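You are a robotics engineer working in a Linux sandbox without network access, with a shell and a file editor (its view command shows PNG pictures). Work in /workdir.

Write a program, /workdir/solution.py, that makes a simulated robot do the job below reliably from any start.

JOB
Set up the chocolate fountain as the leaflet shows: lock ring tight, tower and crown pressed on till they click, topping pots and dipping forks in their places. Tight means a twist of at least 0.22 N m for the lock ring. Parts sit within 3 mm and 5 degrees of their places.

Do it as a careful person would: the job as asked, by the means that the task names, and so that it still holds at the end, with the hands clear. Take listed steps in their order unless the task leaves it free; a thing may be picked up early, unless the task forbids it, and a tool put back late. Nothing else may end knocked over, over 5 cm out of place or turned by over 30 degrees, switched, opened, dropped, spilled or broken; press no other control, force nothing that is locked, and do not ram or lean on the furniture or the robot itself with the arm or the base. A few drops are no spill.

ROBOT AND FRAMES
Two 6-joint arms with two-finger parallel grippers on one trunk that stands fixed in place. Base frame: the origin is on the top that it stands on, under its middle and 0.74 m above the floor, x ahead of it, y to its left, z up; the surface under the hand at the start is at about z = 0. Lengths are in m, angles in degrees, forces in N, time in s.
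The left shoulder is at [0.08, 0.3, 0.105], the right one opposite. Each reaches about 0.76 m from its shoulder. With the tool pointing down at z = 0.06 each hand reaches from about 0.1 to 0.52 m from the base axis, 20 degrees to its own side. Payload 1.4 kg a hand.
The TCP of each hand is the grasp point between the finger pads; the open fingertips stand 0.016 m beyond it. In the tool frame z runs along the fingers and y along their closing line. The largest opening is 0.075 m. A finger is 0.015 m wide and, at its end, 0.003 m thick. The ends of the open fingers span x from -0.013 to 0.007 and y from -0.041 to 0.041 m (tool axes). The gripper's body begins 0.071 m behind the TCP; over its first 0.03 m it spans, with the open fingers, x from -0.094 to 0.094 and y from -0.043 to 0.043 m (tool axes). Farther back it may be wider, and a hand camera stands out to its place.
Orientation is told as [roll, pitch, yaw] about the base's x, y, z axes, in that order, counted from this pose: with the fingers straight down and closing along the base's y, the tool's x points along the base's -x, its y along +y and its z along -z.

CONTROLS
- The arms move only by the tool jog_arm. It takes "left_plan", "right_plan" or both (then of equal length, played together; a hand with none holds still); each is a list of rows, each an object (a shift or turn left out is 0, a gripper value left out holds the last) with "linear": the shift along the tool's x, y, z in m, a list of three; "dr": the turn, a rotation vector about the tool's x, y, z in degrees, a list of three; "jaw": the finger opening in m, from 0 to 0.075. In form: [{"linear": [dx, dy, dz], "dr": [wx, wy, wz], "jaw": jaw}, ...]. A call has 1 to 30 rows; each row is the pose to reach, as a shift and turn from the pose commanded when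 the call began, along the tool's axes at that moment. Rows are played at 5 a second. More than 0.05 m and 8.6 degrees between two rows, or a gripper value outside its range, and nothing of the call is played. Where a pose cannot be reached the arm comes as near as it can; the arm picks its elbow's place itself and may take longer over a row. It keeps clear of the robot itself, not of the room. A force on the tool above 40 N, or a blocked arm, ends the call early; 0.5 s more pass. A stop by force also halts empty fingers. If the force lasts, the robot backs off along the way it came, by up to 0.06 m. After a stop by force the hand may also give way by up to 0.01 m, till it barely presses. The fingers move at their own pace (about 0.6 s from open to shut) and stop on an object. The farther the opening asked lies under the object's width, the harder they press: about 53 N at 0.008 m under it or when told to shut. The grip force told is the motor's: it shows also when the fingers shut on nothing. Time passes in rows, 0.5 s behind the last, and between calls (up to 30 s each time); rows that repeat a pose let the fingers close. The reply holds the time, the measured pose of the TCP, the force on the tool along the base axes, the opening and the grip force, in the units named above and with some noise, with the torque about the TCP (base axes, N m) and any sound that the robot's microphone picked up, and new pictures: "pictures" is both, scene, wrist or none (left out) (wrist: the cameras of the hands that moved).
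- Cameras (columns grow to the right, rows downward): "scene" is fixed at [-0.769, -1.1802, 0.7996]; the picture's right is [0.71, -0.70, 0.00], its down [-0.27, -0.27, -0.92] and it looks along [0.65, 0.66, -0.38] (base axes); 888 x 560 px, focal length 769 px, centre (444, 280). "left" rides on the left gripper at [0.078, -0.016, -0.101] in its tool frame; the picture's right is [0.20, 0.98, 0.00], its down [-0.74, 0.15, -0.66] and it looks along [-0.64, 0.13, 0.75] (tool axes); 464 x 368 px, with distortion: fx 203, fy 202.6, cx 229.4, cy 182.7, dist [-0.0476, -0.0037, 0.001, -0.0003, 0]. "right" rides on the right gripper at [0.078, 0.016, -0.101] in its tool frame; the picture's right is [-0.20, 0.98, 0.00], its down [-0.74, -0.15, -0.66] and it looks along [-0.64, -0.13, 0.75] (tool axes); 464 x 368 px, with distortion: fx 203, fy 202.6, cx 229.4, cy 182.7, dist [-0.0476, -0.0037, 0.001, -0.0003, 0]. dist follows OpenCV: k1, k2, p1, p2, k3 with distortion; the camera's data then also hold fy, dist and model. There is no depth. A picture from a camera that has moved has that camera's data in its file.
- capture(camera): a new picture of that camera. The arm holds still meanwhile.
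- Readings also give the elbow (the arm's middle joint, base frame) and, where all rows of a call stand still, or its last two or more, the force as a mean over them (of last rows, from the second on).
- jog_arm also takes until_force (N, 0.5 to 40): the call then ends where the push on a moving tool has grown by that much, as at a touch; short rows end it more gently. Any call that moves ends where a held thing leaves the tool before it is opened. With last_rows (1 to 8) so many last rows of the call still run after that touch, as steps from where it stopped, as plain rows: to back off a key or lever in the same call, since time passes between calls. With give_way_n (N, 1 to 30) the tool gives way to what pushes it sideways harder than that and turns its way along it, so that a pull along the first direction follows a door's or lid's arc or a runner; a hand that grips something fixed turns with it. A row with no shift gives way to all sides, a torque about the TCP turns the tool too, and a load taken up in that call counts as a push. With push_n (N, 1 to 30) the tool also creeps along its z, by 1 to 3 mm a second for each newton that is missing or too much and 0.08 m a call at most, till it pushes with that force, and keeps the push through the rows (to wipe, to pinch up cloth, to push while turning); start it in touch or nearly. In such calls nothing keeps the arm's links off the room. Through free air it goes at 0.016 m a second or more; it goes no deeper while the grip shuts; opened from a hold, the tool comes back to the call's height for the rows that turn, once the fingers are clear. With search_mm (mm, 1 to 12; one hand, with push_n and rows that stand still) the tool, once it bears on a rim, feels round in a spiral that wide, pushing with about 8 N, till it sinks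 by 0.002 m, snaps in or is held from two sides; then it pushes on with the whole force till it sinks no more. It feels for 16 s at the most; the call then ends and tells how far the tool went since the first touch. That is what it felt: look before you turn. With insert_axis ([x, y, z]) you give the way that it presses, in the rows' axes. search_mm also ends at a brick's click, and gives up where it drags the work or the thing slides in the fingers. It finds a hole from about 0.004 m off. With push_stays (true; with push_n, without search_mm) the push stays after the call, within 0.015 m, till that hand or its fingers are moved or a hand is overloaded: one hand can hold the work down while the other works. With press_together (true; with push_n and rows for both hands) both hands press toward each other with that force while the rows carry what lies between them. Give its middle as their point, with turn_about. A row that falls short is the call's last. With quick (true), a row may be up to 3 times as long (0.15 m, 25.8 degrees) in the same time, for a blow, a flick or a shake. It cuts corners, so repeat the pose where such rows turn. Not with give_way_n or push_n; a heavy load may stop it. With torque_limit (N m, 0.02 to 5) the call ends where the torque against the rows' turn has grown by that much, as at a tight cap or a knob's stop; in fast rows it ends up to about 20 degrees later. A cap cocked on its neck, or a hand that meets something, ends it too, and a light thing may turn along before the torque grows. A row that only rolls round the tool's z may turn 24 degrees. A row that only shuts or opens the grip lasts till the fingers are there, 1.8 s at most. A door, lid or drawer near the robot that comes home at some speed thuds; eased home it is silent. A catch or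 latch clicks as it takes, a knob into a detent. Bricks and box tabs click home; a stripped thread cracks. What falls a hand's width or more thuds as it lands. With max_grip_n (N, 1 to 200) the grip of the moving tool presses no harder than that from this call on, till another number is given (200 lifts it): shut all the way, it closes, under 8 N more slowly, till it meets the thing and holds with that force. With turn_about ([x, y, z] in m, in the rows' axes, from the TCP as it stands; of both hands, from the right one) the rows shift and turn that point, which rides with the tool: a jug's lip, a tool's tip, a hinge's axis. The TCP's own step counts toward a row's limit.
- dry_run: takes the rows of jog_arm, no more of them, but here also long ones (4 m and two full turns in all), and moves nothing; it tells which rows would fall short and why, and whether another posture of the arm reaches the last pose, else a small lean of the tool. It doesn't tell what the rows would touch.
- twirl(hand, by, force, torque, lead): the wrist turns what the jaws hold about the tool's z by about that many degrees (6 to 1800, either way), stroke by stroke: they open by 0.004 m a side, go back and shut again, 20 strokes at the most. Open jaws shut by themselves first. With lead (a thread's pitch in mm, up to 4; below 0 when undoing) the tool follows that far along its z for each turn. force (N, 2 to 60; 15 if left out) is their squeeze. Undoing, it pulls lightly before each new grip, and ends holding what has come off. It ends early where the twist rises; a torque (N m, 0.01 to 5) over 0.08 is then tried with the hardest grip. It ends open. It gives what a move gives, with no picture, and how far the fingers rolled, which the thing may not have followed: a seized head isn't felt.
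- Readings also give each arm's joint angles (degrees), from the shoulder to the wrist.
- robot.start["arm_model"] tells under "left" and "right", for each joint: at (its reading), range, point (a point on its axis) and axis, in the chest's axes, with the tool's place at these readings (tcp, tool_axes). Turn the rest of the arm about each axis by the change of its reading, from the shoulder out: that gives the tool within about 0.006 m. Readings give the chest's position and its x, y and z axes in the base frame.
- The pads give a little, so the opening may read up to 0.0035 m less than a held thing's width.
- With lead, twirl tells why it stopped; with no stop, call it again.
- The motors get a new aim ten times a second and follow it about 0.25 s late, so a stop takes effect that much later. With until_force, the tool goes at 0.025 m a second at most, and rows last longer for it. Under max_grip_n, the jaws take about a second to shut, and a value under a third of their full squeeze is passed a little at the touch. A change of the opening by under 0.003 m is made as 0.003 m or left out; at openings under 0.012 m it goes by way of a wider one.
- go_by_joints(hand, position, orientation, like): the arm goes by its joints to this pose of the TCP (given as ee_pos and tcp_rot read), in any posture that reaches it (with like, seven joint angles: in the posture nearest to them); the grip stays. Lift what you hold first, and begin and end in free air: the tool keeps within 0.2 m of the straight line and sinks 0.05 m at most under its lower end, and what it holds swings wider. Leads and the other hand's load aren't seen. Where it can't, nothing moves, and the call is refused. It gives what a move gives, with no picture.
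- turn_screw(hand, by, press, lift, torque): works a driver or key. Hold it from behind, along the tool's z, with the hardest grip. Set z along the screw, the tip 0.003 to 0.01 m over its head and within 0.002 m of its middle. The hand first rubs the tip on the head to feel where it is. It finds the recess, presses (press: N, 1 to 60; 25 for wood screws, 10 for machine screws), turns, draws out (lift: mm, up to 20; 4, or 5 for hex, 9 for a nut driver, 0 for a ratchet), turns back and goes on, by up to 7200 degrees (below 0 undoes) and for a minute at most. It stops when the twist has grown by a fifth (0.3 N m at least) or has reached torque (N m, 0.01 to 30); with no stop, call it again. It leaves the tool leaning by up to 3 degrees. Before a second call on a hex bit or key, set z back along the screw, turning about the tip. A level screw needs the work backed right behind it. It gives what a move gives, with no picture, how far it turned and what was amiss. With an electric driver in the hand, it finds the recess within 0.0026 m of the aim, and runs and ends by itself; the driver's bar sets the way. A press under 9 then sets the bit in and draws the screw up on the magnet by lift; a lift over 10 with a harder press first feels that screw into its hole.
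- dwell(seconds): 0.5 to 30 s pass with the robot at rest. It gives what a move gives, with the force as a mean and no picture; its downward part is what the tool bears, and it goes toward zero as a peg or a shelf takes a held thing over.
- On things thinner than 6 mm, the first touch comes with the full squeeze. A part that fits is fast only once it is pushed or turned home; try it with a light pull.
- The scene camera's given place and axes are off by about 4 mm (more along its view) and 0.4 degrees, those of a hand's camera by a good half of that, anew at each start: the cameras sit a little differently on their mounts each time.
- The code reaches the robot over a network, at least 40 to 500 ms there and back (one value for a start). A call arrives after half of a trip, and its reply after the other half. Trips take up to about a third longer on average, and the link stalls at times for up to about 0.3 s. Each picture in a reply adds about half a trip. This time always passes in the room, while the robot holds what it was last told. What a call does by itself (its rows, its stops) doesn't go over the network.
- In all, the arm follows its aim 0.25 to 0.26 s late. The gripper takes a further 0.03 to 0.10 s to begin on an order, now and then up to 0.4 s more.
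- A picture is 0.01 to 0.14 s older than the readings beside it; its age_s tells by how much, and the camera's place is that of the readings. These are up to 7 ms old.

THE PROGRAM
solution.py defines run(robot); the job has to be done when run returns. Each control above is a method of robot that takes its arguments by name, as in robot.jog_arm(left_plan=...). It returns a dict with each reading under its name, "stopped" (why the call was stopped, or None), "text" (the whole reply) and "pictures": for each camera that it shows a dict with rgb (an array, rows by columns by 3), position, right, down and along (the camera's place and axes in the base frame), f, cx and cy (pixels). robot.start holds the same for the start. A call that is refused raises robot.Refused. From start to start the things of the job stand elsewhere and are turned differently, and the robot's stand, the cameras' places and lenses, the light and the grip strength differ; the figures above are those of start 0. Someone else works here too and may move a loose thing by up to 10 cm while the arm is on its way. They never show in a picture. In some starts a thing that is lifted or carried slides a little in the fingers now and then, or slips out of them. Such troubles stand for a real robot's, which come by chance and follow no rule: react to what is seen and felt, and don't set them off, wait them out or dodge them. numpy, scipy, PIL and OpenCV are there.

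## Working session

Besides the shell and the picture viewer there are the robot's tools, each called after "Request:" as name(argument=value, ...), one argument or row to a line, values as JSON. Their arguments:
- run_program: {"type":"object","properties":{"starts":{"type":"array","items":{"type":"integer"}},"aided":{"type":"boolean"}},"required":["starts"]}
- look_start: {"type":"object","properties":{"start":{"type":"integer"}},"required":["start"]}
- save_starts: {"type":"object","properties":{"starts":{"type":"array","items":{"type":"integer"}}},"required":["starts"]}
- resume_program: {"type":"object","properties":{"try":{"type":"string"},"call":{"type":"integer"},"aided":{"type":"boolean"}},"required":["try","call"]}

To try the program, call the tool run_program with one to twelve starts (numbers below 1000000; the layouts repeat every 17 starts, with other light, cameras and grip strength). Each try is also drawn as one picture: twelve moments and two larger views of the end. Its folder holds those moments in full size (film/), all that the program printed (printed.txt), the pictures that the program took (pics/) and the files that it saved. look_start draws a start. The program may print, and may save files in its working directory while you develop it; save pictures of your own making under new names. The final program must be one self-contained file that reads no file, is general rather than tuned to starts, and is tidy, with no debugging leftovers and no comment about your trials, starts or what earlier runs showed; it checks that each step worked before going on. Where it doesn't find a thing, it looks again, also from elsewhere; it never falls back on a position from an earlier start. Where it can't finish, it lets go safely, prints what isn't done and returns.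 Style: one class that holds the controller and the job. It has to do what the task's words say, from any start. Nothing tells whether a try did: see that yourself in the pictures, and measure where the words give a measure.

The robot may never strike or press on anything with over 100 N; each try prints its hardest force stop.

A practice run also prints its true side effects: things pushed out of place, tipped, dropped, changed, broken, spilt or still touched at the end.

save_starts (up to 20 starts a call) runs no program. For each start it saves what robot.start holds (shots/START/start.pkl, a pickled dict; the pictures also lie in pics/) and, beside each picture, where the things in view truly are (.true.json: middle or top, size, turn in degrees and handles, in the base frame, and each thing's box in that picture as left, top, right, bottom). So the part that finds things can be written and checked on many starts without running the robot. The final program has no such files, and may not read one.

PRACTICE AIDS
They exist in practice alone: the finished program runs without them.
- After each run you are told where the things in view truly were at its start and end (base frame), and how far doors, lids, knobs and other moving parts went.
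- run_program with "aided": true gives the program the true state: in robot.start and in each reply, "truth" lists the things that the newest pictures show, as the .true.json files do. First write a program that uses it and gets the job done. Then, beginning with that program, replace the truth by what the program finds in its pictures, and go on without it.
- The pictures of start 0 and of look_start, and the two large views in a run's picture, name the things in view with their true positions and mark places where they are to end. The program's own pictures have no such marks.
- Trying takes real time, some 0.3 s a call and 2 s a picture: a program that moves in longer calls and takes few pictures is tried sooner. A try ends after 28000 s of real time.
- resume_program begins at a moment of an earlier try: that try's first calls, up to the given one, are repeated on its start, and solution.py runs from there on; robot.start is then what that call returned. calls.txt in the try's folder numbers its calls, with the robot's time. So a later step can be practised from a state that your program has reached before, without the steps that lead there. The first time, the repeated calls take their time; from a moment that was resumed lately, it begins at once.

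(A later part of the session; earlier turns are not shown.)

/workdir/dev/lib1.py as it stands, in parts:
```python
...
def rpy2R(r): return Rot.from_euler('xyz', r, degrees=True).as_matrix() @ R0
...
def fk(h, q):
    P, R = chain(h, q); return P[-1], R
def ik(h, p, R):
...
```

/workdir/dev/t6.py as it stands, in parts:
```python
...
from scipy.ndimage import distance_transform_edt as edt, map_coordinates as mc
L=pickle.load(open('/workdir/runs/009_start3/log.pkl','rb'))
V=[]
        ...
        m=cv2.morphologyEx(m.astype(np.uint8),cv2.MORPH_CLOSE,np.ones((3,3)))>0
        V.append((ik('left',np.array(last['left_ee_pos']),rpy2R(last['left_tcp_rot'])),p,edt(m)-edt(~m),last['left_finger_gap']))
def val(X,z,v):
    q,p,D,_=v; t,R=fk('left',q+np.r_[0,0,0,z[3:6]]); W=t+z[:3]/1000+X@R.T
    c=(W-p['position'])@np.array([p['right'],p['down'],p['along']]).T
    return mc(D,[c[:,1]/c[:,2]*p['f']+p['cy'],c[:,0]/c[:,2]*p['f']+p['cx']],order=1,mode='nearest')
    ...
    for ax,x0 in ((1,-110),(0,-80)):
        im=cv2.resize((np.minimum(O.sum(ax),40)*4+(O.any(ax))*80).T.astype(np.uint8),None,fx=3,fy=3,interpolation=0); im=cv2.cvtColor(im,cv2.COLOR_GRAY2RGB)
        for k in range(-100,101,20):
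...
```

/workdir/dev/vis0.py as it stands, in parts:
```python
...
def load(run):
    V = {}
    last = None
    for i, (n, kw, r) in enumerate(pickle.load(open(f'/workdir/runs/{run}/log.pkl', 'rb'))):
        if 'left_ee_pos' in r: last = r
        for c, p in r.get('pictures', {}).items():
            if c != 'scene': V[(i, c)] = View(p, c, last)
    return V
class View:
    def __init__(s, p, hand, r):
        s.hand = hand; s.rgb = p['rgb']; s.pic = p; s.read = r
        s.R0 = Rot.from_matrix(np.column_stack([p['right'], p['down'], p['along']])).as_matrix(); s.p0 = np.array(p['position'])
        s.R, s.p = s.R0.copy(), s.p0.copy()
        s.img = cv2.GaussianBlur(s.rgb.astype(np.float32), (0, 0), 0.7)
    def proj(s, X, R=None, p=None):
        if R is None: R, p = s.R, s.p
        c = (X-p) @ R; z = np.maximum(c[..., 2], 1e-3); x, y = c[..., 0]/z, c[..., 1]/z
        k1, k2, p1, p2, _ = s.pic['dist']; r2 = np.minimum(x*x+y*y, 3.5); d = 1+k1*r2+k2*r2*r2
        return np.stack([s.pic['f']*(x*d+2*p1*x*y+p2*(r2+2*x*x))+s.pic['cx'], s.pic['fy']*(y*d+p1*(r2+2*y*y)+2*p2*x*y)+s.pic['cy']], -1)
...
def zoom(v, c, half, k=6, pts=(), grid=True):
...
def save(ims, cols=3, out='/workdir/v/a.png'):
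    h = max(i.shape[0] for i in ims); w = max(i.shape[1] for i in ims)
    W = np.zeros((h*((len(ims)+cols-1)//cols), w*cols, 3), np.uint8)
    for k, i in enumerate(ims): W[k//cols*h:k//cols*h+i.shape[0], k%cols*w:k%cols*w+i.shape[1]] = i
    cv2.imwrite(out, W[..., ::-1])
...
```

View /workdir/v/a.png

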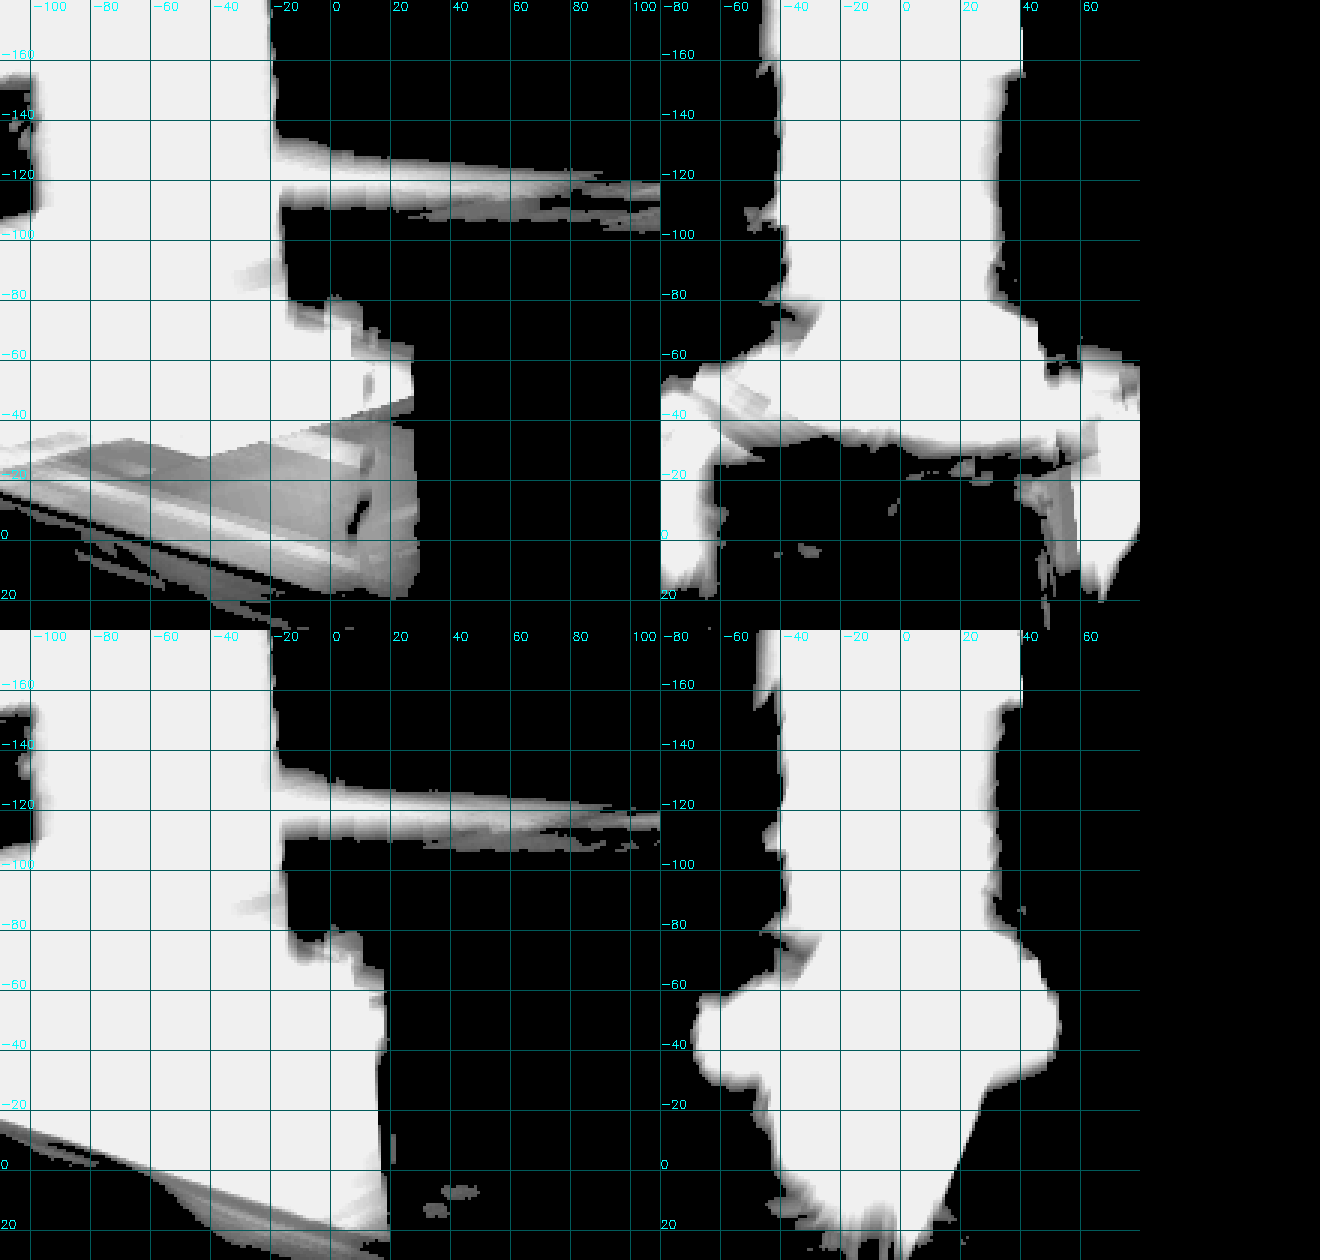

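```bash
cd /workdir/dev; sed -i "s|W=t+z\[:3\]/1000+X@R.T|W=t+(z[0]*np.array(p['right'])+z[1]*np.array(p['down']))/1000+X@R.T|; s/fx=3,fy=3/fx=3,fy=3/" t6.py; sed -i 's/for S in (op,cl):\n    g=G/XX/' t6.py; python3 t6.py; python3 -c "
import cv2; im=cv2.imread('/workdir/v/a.png'); cv2.imwrite('/workdir/v/a.png',cv2.resize(im,None,fx=.8,fy=.8,interpolation=cv2.INTER_AREA))"
```

```text
[ -2.56 -12.85   0.    -0.36  -3.35   2.49]
[ -8.95 -24.37   0.    -0.85  -8.54   2.49]
```

View /workdir/v/a.png

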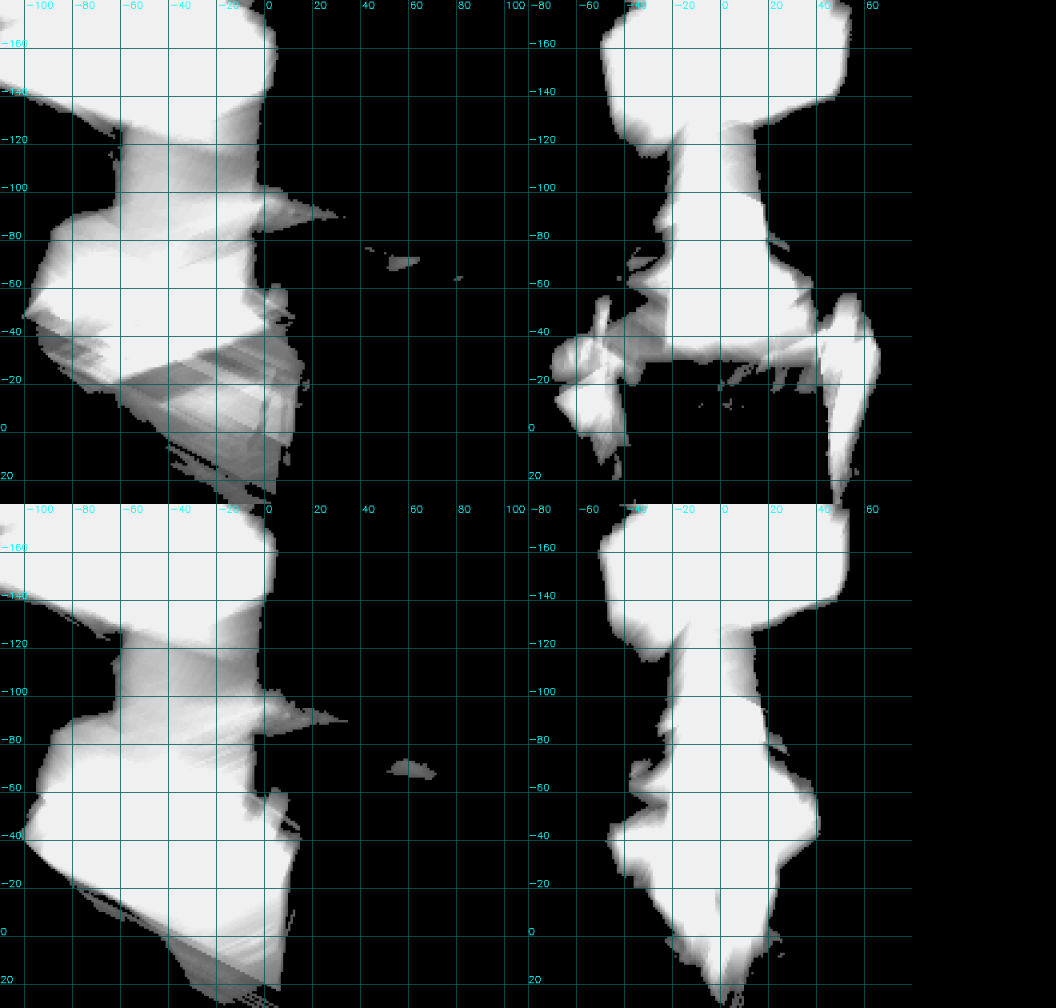

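```bash
cd /workdir/dev; cat > t7.py <<'EOF'
from vis0 import *
L=pickle.load(open('/workdir/runs/009_start3/log.pkl','rb'))
V=[]
for i,(n,kw,r) in enumerate(L):
    if 'left_ee_pos' in r: last=r
    if n=='capture': V.append((ik('left',np.array(last['left_ee_pos']),rpy2R(last['left_tcp_rot'])),r['pictures']['scene']))
def pr(X,z,k):
    q,p=V[k]; t,R=fk('left',q+np.r_[0,0,0,z[3:6]]); W=t+z[:3]/1000+np.array(X)/1000@R.T
    c=(W-p['position'])@np.array([p['right'],p['down'],p['along']]).T
    return np.stack([c[...,0]/c[...,2]*p['f']+p['cx'],c[...,1]/c[...,2]*p['f']+p['cy']],-1)
cube={0:(145,281),1:(231,278),2:(285,276),3:(310,261),4:(269,245),6:(146,278),7:(232,279)}
tips=[(0,1,166,390),(0,-1,238,411),(1,1,158,400),(1,-1,248,399),(2,1,165,411),(2,-1,240,389),(3,1,193,417),(4,1,228,413),(6,0,201,398),(7,0,204,401)]
cv=lambda u:(np.array(u)+.5)/1.1-.5+[130,0]
def f(z):
    r=[pr(z[6:9],z,k)-cv(u) for k,u in cube.items()]+[pr([z[9],s*39,16],z,k)-cv((a,b)) for k,s,a,b in tips]
    return np.r_[np.ravel(r),z[:3]/8,z[3:6]/3]
s=least_squares(f,np.r_[np.zeros(6),78,-16,-101,0]); z=s.x; print(z,f(z).round(1))
ims=[]
for k,pl in ((3,'xz'),(1,'yz'),(7,'yz')):
    c=pr([-20,0,-110],z,k); K=3; M=np.array([[K,0,-K*(c[0]-(125 if k==3 else 75))],[0,K,-K*(c[1]-185)]],float)
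    im=cv2.warpAffine(((V[k][1]['rgb']/255)**.55*255).astype(np.uint8),M,(840 if k==3 else 480,1110),flags=cv2.INTER_CUBIC)
    def P(a,b):
        X=[a,(40 if b>-75 else 0),b] if pl=='xz' else [0,a,b]; return tuple((M@[*pr(X,z,k),1]).astype(int))
    for a in range(-120,101,20) if pl=='xz' else range(-60,61,20):
        for b in range(-280,21,20): cv2.circle(im,P(a,b),2,(255,0,0) if a==0 or b==0 else (0,255,255),-1)
        cv2.putText(im,str(a),P(a,30),0,.4,(0,0,255))
    for b in range(-280,21,20): cv2.putText(im,str(b),P(-120 if pl=='xz' else 60,b),0,.4,(0,0,255))
    ims.append(im)
cv2.imwrite('/workdir/v/a.png',np.hstack(ims)[...,::-1])
EOF
python3 t7.py
```

```text
[ -13.64   -1.49    5.16   -2.17    1.38    0.72   87.99  -18.46 -111.1     0.39] [ 0.5 -1.6 -1.9  2.4  3.6 -1.3 -1.4 -1.9 -1.2  0.9  0.1 -1.2 -1.6  2.5  1.3  0.6 -0.4 -1.  -1.1 -0.3 -0.9 -1.2  0.6 -0.2 -0.9  1.4  2.1  0.8  0.6  1.4  1.  -0.1 -0.6 -1.4 -1.7 -0.2  0.6 -0.7  0.5  0.2]
```

View /workdir/v/a.png

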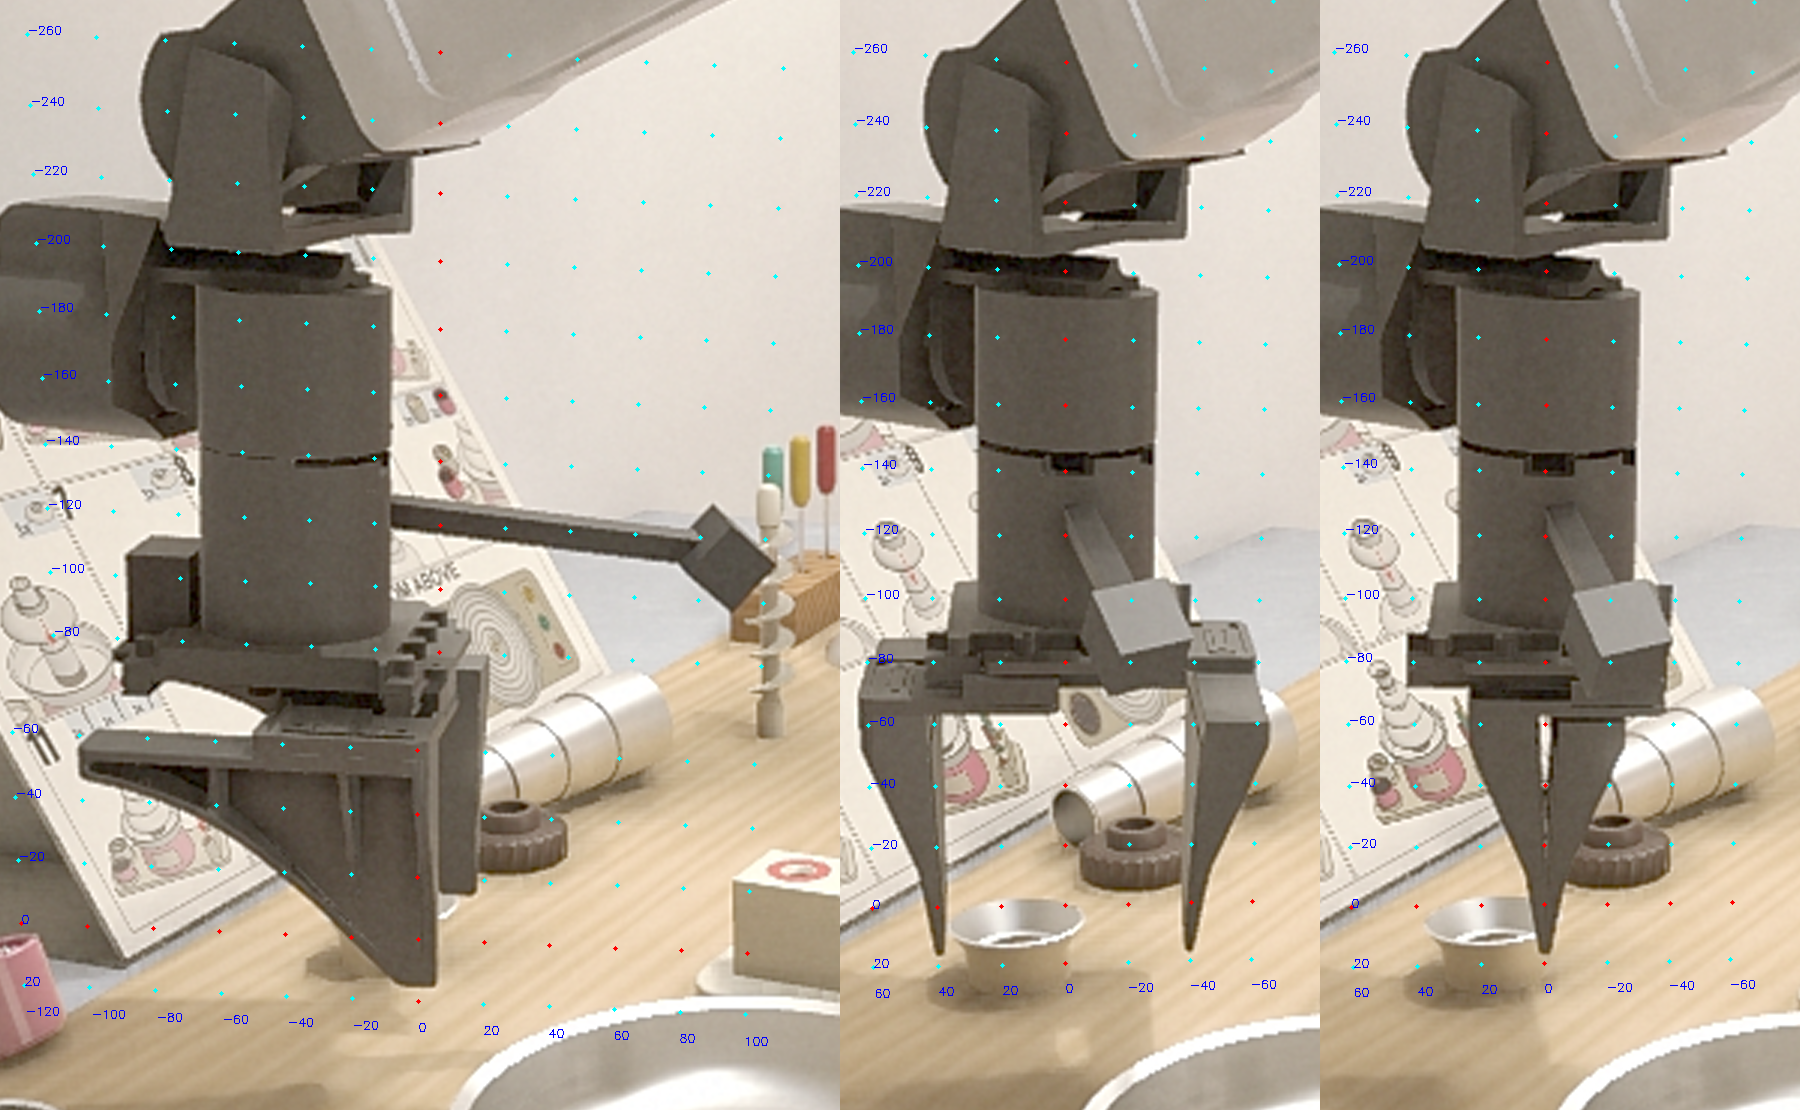

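```bash
cd /workdir/dev; cat > t8.py <<'EOF'
from vis0 import *
V=load('006_start0')
T={t['name']:t for t in pickle.load(open('/workdir/shots/0/start.pkl','rb'))['truth']} if 0 else None
import json
T={}
for c in ('scene','left','right'):
    for t in json.load(open(f'/workdir/shots/0/pics/000_{c}.true.json'))['things']: T[t['name']]=t
for t in T.values(): print({k:v for k,v in t.items() if k!='box'})
G={'fountain tower':('right',(59,61,63),75),'large tier':('right',(33,35,37),85),'small tier':('right',(45,47,49),65),'auger':('right',(51,53,55),80)}
ims=[]
for n,(h,ks,half) in G.items():
    for k in ks:
        v=V[(k,h)]; ims.append(zoom(v,v.proj(np.array(T[n]['centre'])),half,210/half,grid=False)[::-1,::-1])
save(ims,3)
EOF
python3 t8.py | cut -c1-220
```

```text
{'name': 'fountain base', 'centre': [0.227, 0.022, 0.06], 'size': [0.32, 0.144, 0.103], 'yaw': -105.0, 'tilt': 0, 'foot_top_z': [0.008, 0.111]}
{'name': 'fountain basin', 'centre': [0.277, 0.324, 0.023], 'size': [0.16, 0.16, 0.03], 'yaw': 47.0, 'tilt': 0, 'foot_top_z': [0.008, 0.038]}
{'name': 'auger', 'centre': [0.41, -0.105, 0.07], 'size': [0.024, 0.024, 0.124], 'yaw': -90.0, 'tilt': 0, 'foot_top_z': [0.008, 0.132]}
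{'name': 'large tier', 'centre': [0.295, -0.225, 0.023], 'size': [0.116, 0.116, 0.029], 'yaw': -90.0, 'tilt': 0, 'foot_top_z': [0.008, 0.037]}
{'name': 'medium tier', 'centre': [0.34, -0.346, 0.022], 'size': [0.094, 0.094, 0.027], 'yaw': -90.0, 'tilt': 0, 'foot_top_z': [0.008, 0.035]}
{'name': 'small tier', 'centre': [0.405, -0.267, 0.021], 'size': [0.072, 0.072, 0.025], 'yaw': -90.0, 'tilt': 0, 'foot_top_z': [0.008, 0.033]}
{'name': 'pink topping pot', 'centre': [0.483, 0.308, 0.024], 'size': [0.047, 0.047, 0.032], 'yaw': -54.0, 'tilt': 0, 'foot_top_z': [0.008, 0.04]}
{'name': 'white topping pot', 'centre': [0.523, 0.441, 0.022], 'size': [0.047, 0.047, 0.032], 'yaw': 40.0, 'tilt': 18, 'foot_top_z': [-0.004, 0.048]}
{'name': 'red dipping fork', 'centre': [0.482, -0.372, 0.066], 'size': [0.012, 0.012, 0.105], 'yaw': -90.0, 'tilt': 0, 'foot_top_z': [0.013, 0.118]}
{'name': 'teal dipping fork', 'centre': [0.482, -0.288, 0.066], 'size': [0.012, 0.012, 0.105], 'yaw': -90.0, 'tilt': 0, 'foot_top_z': [0.013, 0.118]}
{'name': 'yellow dipping fork', 'centre': [0.482, -0.33, 0.066], 'size': [0.012, 0.012, 0.105], 'yaw': -90.0, 'tilt': 0, 'foot_top_z': [0.013, 0.118]}
{'name': 'lock ring', 'centre': [0.47, 0.173, 0.019], 'size': [0.047, 0.047, 0.022], 'yaw': -101.0, 'tilt': 0, 'foot_top_z': [0.008, 0.03]}
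{'name': 'fountain tower', 'centre': [0.458, -0.152, 0.029], 'size': [0.046, 0.046, 0.12], 'yaw': 97.0, 'tilt': 95, 'foot_top_z': [0.001, 0.057]}
{'name': 'fountain crown', 'centre': [0.438, 0.049, 0.019], 'size': [0.05, 0.05, 0.021], 'yaw': 37.0, 'tilt': 0, 'foot_top_z': [0.008, 0.029]}
{'name': 'fork holder', 'centre': [0.482, -0.33, 0.023], 'size': [0.04, 0.12, 0.03], 'yaw': 0.0, 'tilt': 0, 'foot_top_z': [0.008, 0.038]}
{'name': 'pink t-shirt', 'centre': [0.316, -0.529, 0.032], 'corners': [[0.216, -0.6, 0.004], [0.265, -0.63, 0.004], [0.433, -0.482, 0.008], [0.36, -0.43, 0.002]], 'top_z': 0.111, 'own_corners': [[0.32, -0.608, 0.001], [0
```

View /workdir/v/a.png

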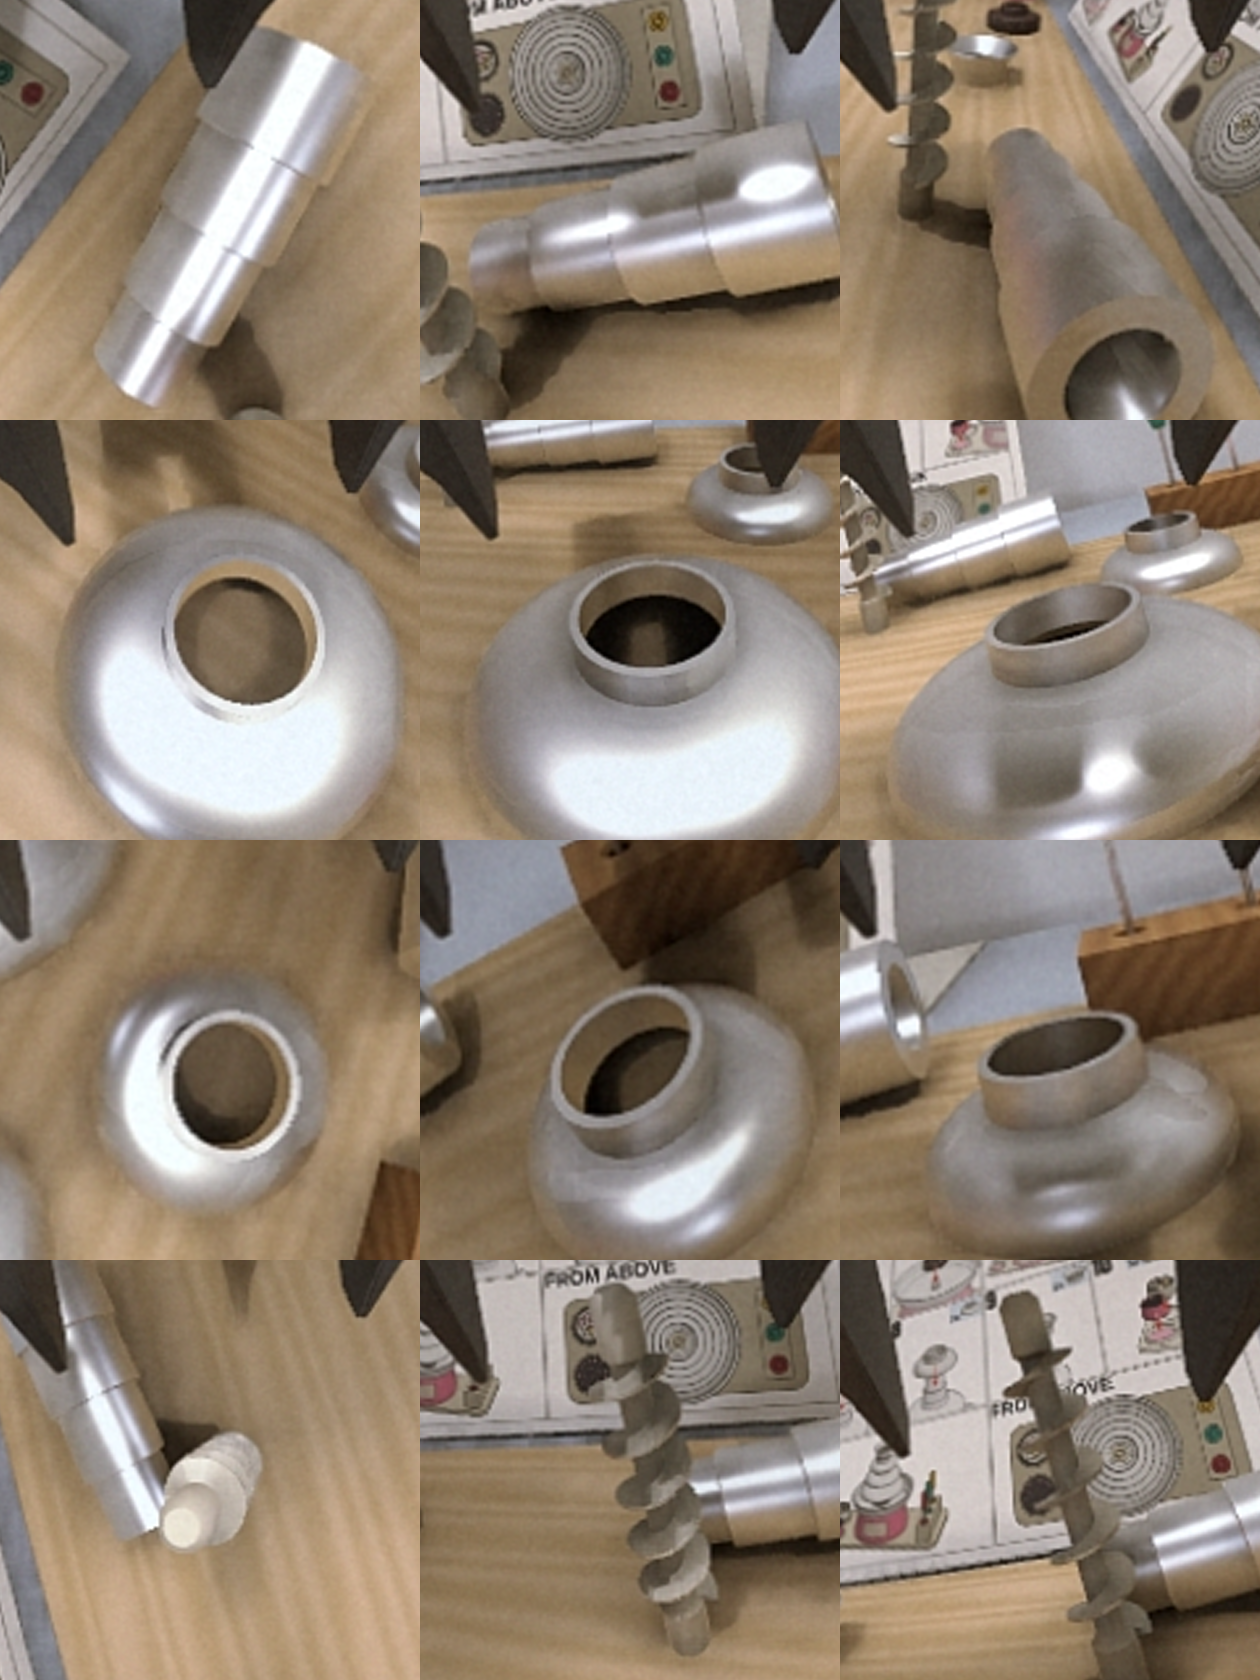

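```bash
cd /workdir; cat > dev/lay.py <<'EOF'
import json,glob,numpy as np
def lay(s):
    T={}
    for f in glob.glob(f'/workdir/shots/{s}/pics/*.true.json'):
        for t in json.load(open(f))['things']: T[t['name']]=t
    return T
if __name__=='__main__':
  names=set()
  for s in range(17):
    T=lay(s); names|=set(T)
    def g(k,y=False):
        t=[v for n,v in T.items() if k in n]
        if not t: return '-'
        t=t[0]; return ','.join(str(round(1000*c)) for c in t['centre'][:2])+(f"/{t['yaw']:.0f}" if y else '')+(f"t{t['tilt']}" if t.get('tilt') else '')
    print(s,*[f'{k[:5]}:{g(k,y)}' for k,y in (('base',1),('auger',0),('holder',1),('board',1),('leaf',1),('shirt',0),('napkin',0),('white',0),('pink top',0),('large',0))])
  print(names)
EOF
python3 dev/lay.py
```

```text
0 base:227,22/-105 auger:410,-105 holde:482,-330/0 board:- leaf:- shirt:316,-529 napki:- white:523,441t18 pink :483,308 large:295,-225
1 base:242,106/-13 auger:410,-55 holde:482,-280/0 board:345,80/-90 leaf:- shirt:316,-479 napki:- white:400,439 pink :483,379 large:295,-175
2 base:198,25/-81 auger:407,-112 holde:481,-336/0 board:- leaf:- shirt:316,-529 napki:- white:408,429 pink :443,313 large:293,-233
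3 base:235,65/88 auger:410,-105 holde:482,-330/0 board:- leaf:- shirt:316,-529 napki:- white:430,433 pink :524,323t17 large:295,-225
4 base:275,30/-90 auger:410,-105 holde:482,-330/0 board:- leaf:- shirt:316,-529 napki:- white:423,376 pink :528,287t15 large:295,-225
5 base:253,44/-90 auger:410,-105 holde:482,-330/0 board:- leaf:- shirt:316,-529 napki:343,563 white:433,380 pink :552,346 large:295,-225
6 base:225,80/-90 auger:360,-55 holde:432,-280/0 board:- leaf:- shirt:266,-479 napki:- white:392,471 pink :481,417t13 large:245,-175
7 base:212,44/-61 auger:406,-98 holde:480,-322/0 board:- leaf:- shirt:316,-529 napki:- white:500,434 pink :501,318 large:292,-219
8 base:275,30/-90 auger:410,-105 holde:482,-330/0 board:- leaf:- shirt:316,-529 napki:- white:497,442 pink :455,335 large:295,-225
9 base:225,-20/-90 auger:360,-155 holde:432,-380/0 board:- leaf:- shirt:- napki:293,513 white:473,372t19 pink :418,251 large:245,-275
10 base:291,19/-10 auger:410,-105 holde:482,-330/0 board:- leaf:- shirt:316,-529 napki:- white:465,431 pink :500,338 large:266,-169
11 base:216,36/-104 auger:410,-105 holde:482,-330/0 board:- leaf:- shirt:316,-529 napki:- white:525,422t17 pink :508,307 large:295,-225
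12 base:225,-20/-90 auger:360,-155 holde:432,-380/0 board:- leaf:- shirt:- napki:293,513 white:412,367 pink :428,246 large:245,-275
13 base:228,31/76 auger:410,-105 holde:482,-330/0 board:- leaf:- shirt:316,-529 napki:- white:454,424 pink :463,328 large:295,-225
14 base:183,43/-103 auger:410,-105 holde:482,-330/0 board:- leaf:- shirt:316,-529 napki:343,563 white:523,455t19 pink :552,363 large:295,-225
15 base:289,-81/-9 auger:410,-205 holde:- board:- leaf:- shirt:316,-629 napki:343,463 white:410,302 pink :523,222t19 large:295,-325
16 base:215,36/110 auger:410,-105 holde:482,-330/0 board:- leaf:- shirt:316,-529 napki:- white:347,438 pink :529,354t14 large:295,-225
{'medium tier', 'red dipping fork', 'fountain board', 'small tier', 'lock ring', 'pink t-shirt', 'auger', 'fountain base', 'pink topping pot', 'fountain basin', 'fountain crown', 'red checked napkin', 'yellow dipping fork', 'large tier', 'white topping pot', 'teal dipping fork', 'fountain tower', 'fork holder'}
```

```bash
cd /workdir/dev; cat > t8.py <<'EOF'
from vis0 import *
from lay import lay
V=load('006_start0'); W=load('004_start0'); T=lay(0)
G=[('lock ring','left',(4,6,8),40,V),('fountain crown','left',(10,12,14),42,V),('white topping pot','left',(22,24,26),48,V),('fountain basin','left',(14,16,18),110,W)]
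ims=[]
for n,h,ks,half,S in G:
    for k in ks:
        v=S[(k,h)]; ims.append(zoom(v,v.proj(np.array(T[n]['centre'])),half,170/half,grid=False)[::-1,::-1])
for k in (65,67):
    v=V[(k,'right')]; ims.append(zoom(v,v.proj(np.array(T['yellow dipping fork']['centre'])),85,2,grid=False)[::-1,::-1])
for k in (16,20):
    v=V[(k,'left')]; ims.append(zoom(v,v.proj(np.array(T['pink topping pot']['centre'])),48,170/48,grid=False)[::-1,::-1])
save(ims,4)
EOF
python3 t8.py
```

```text
(no output)
```

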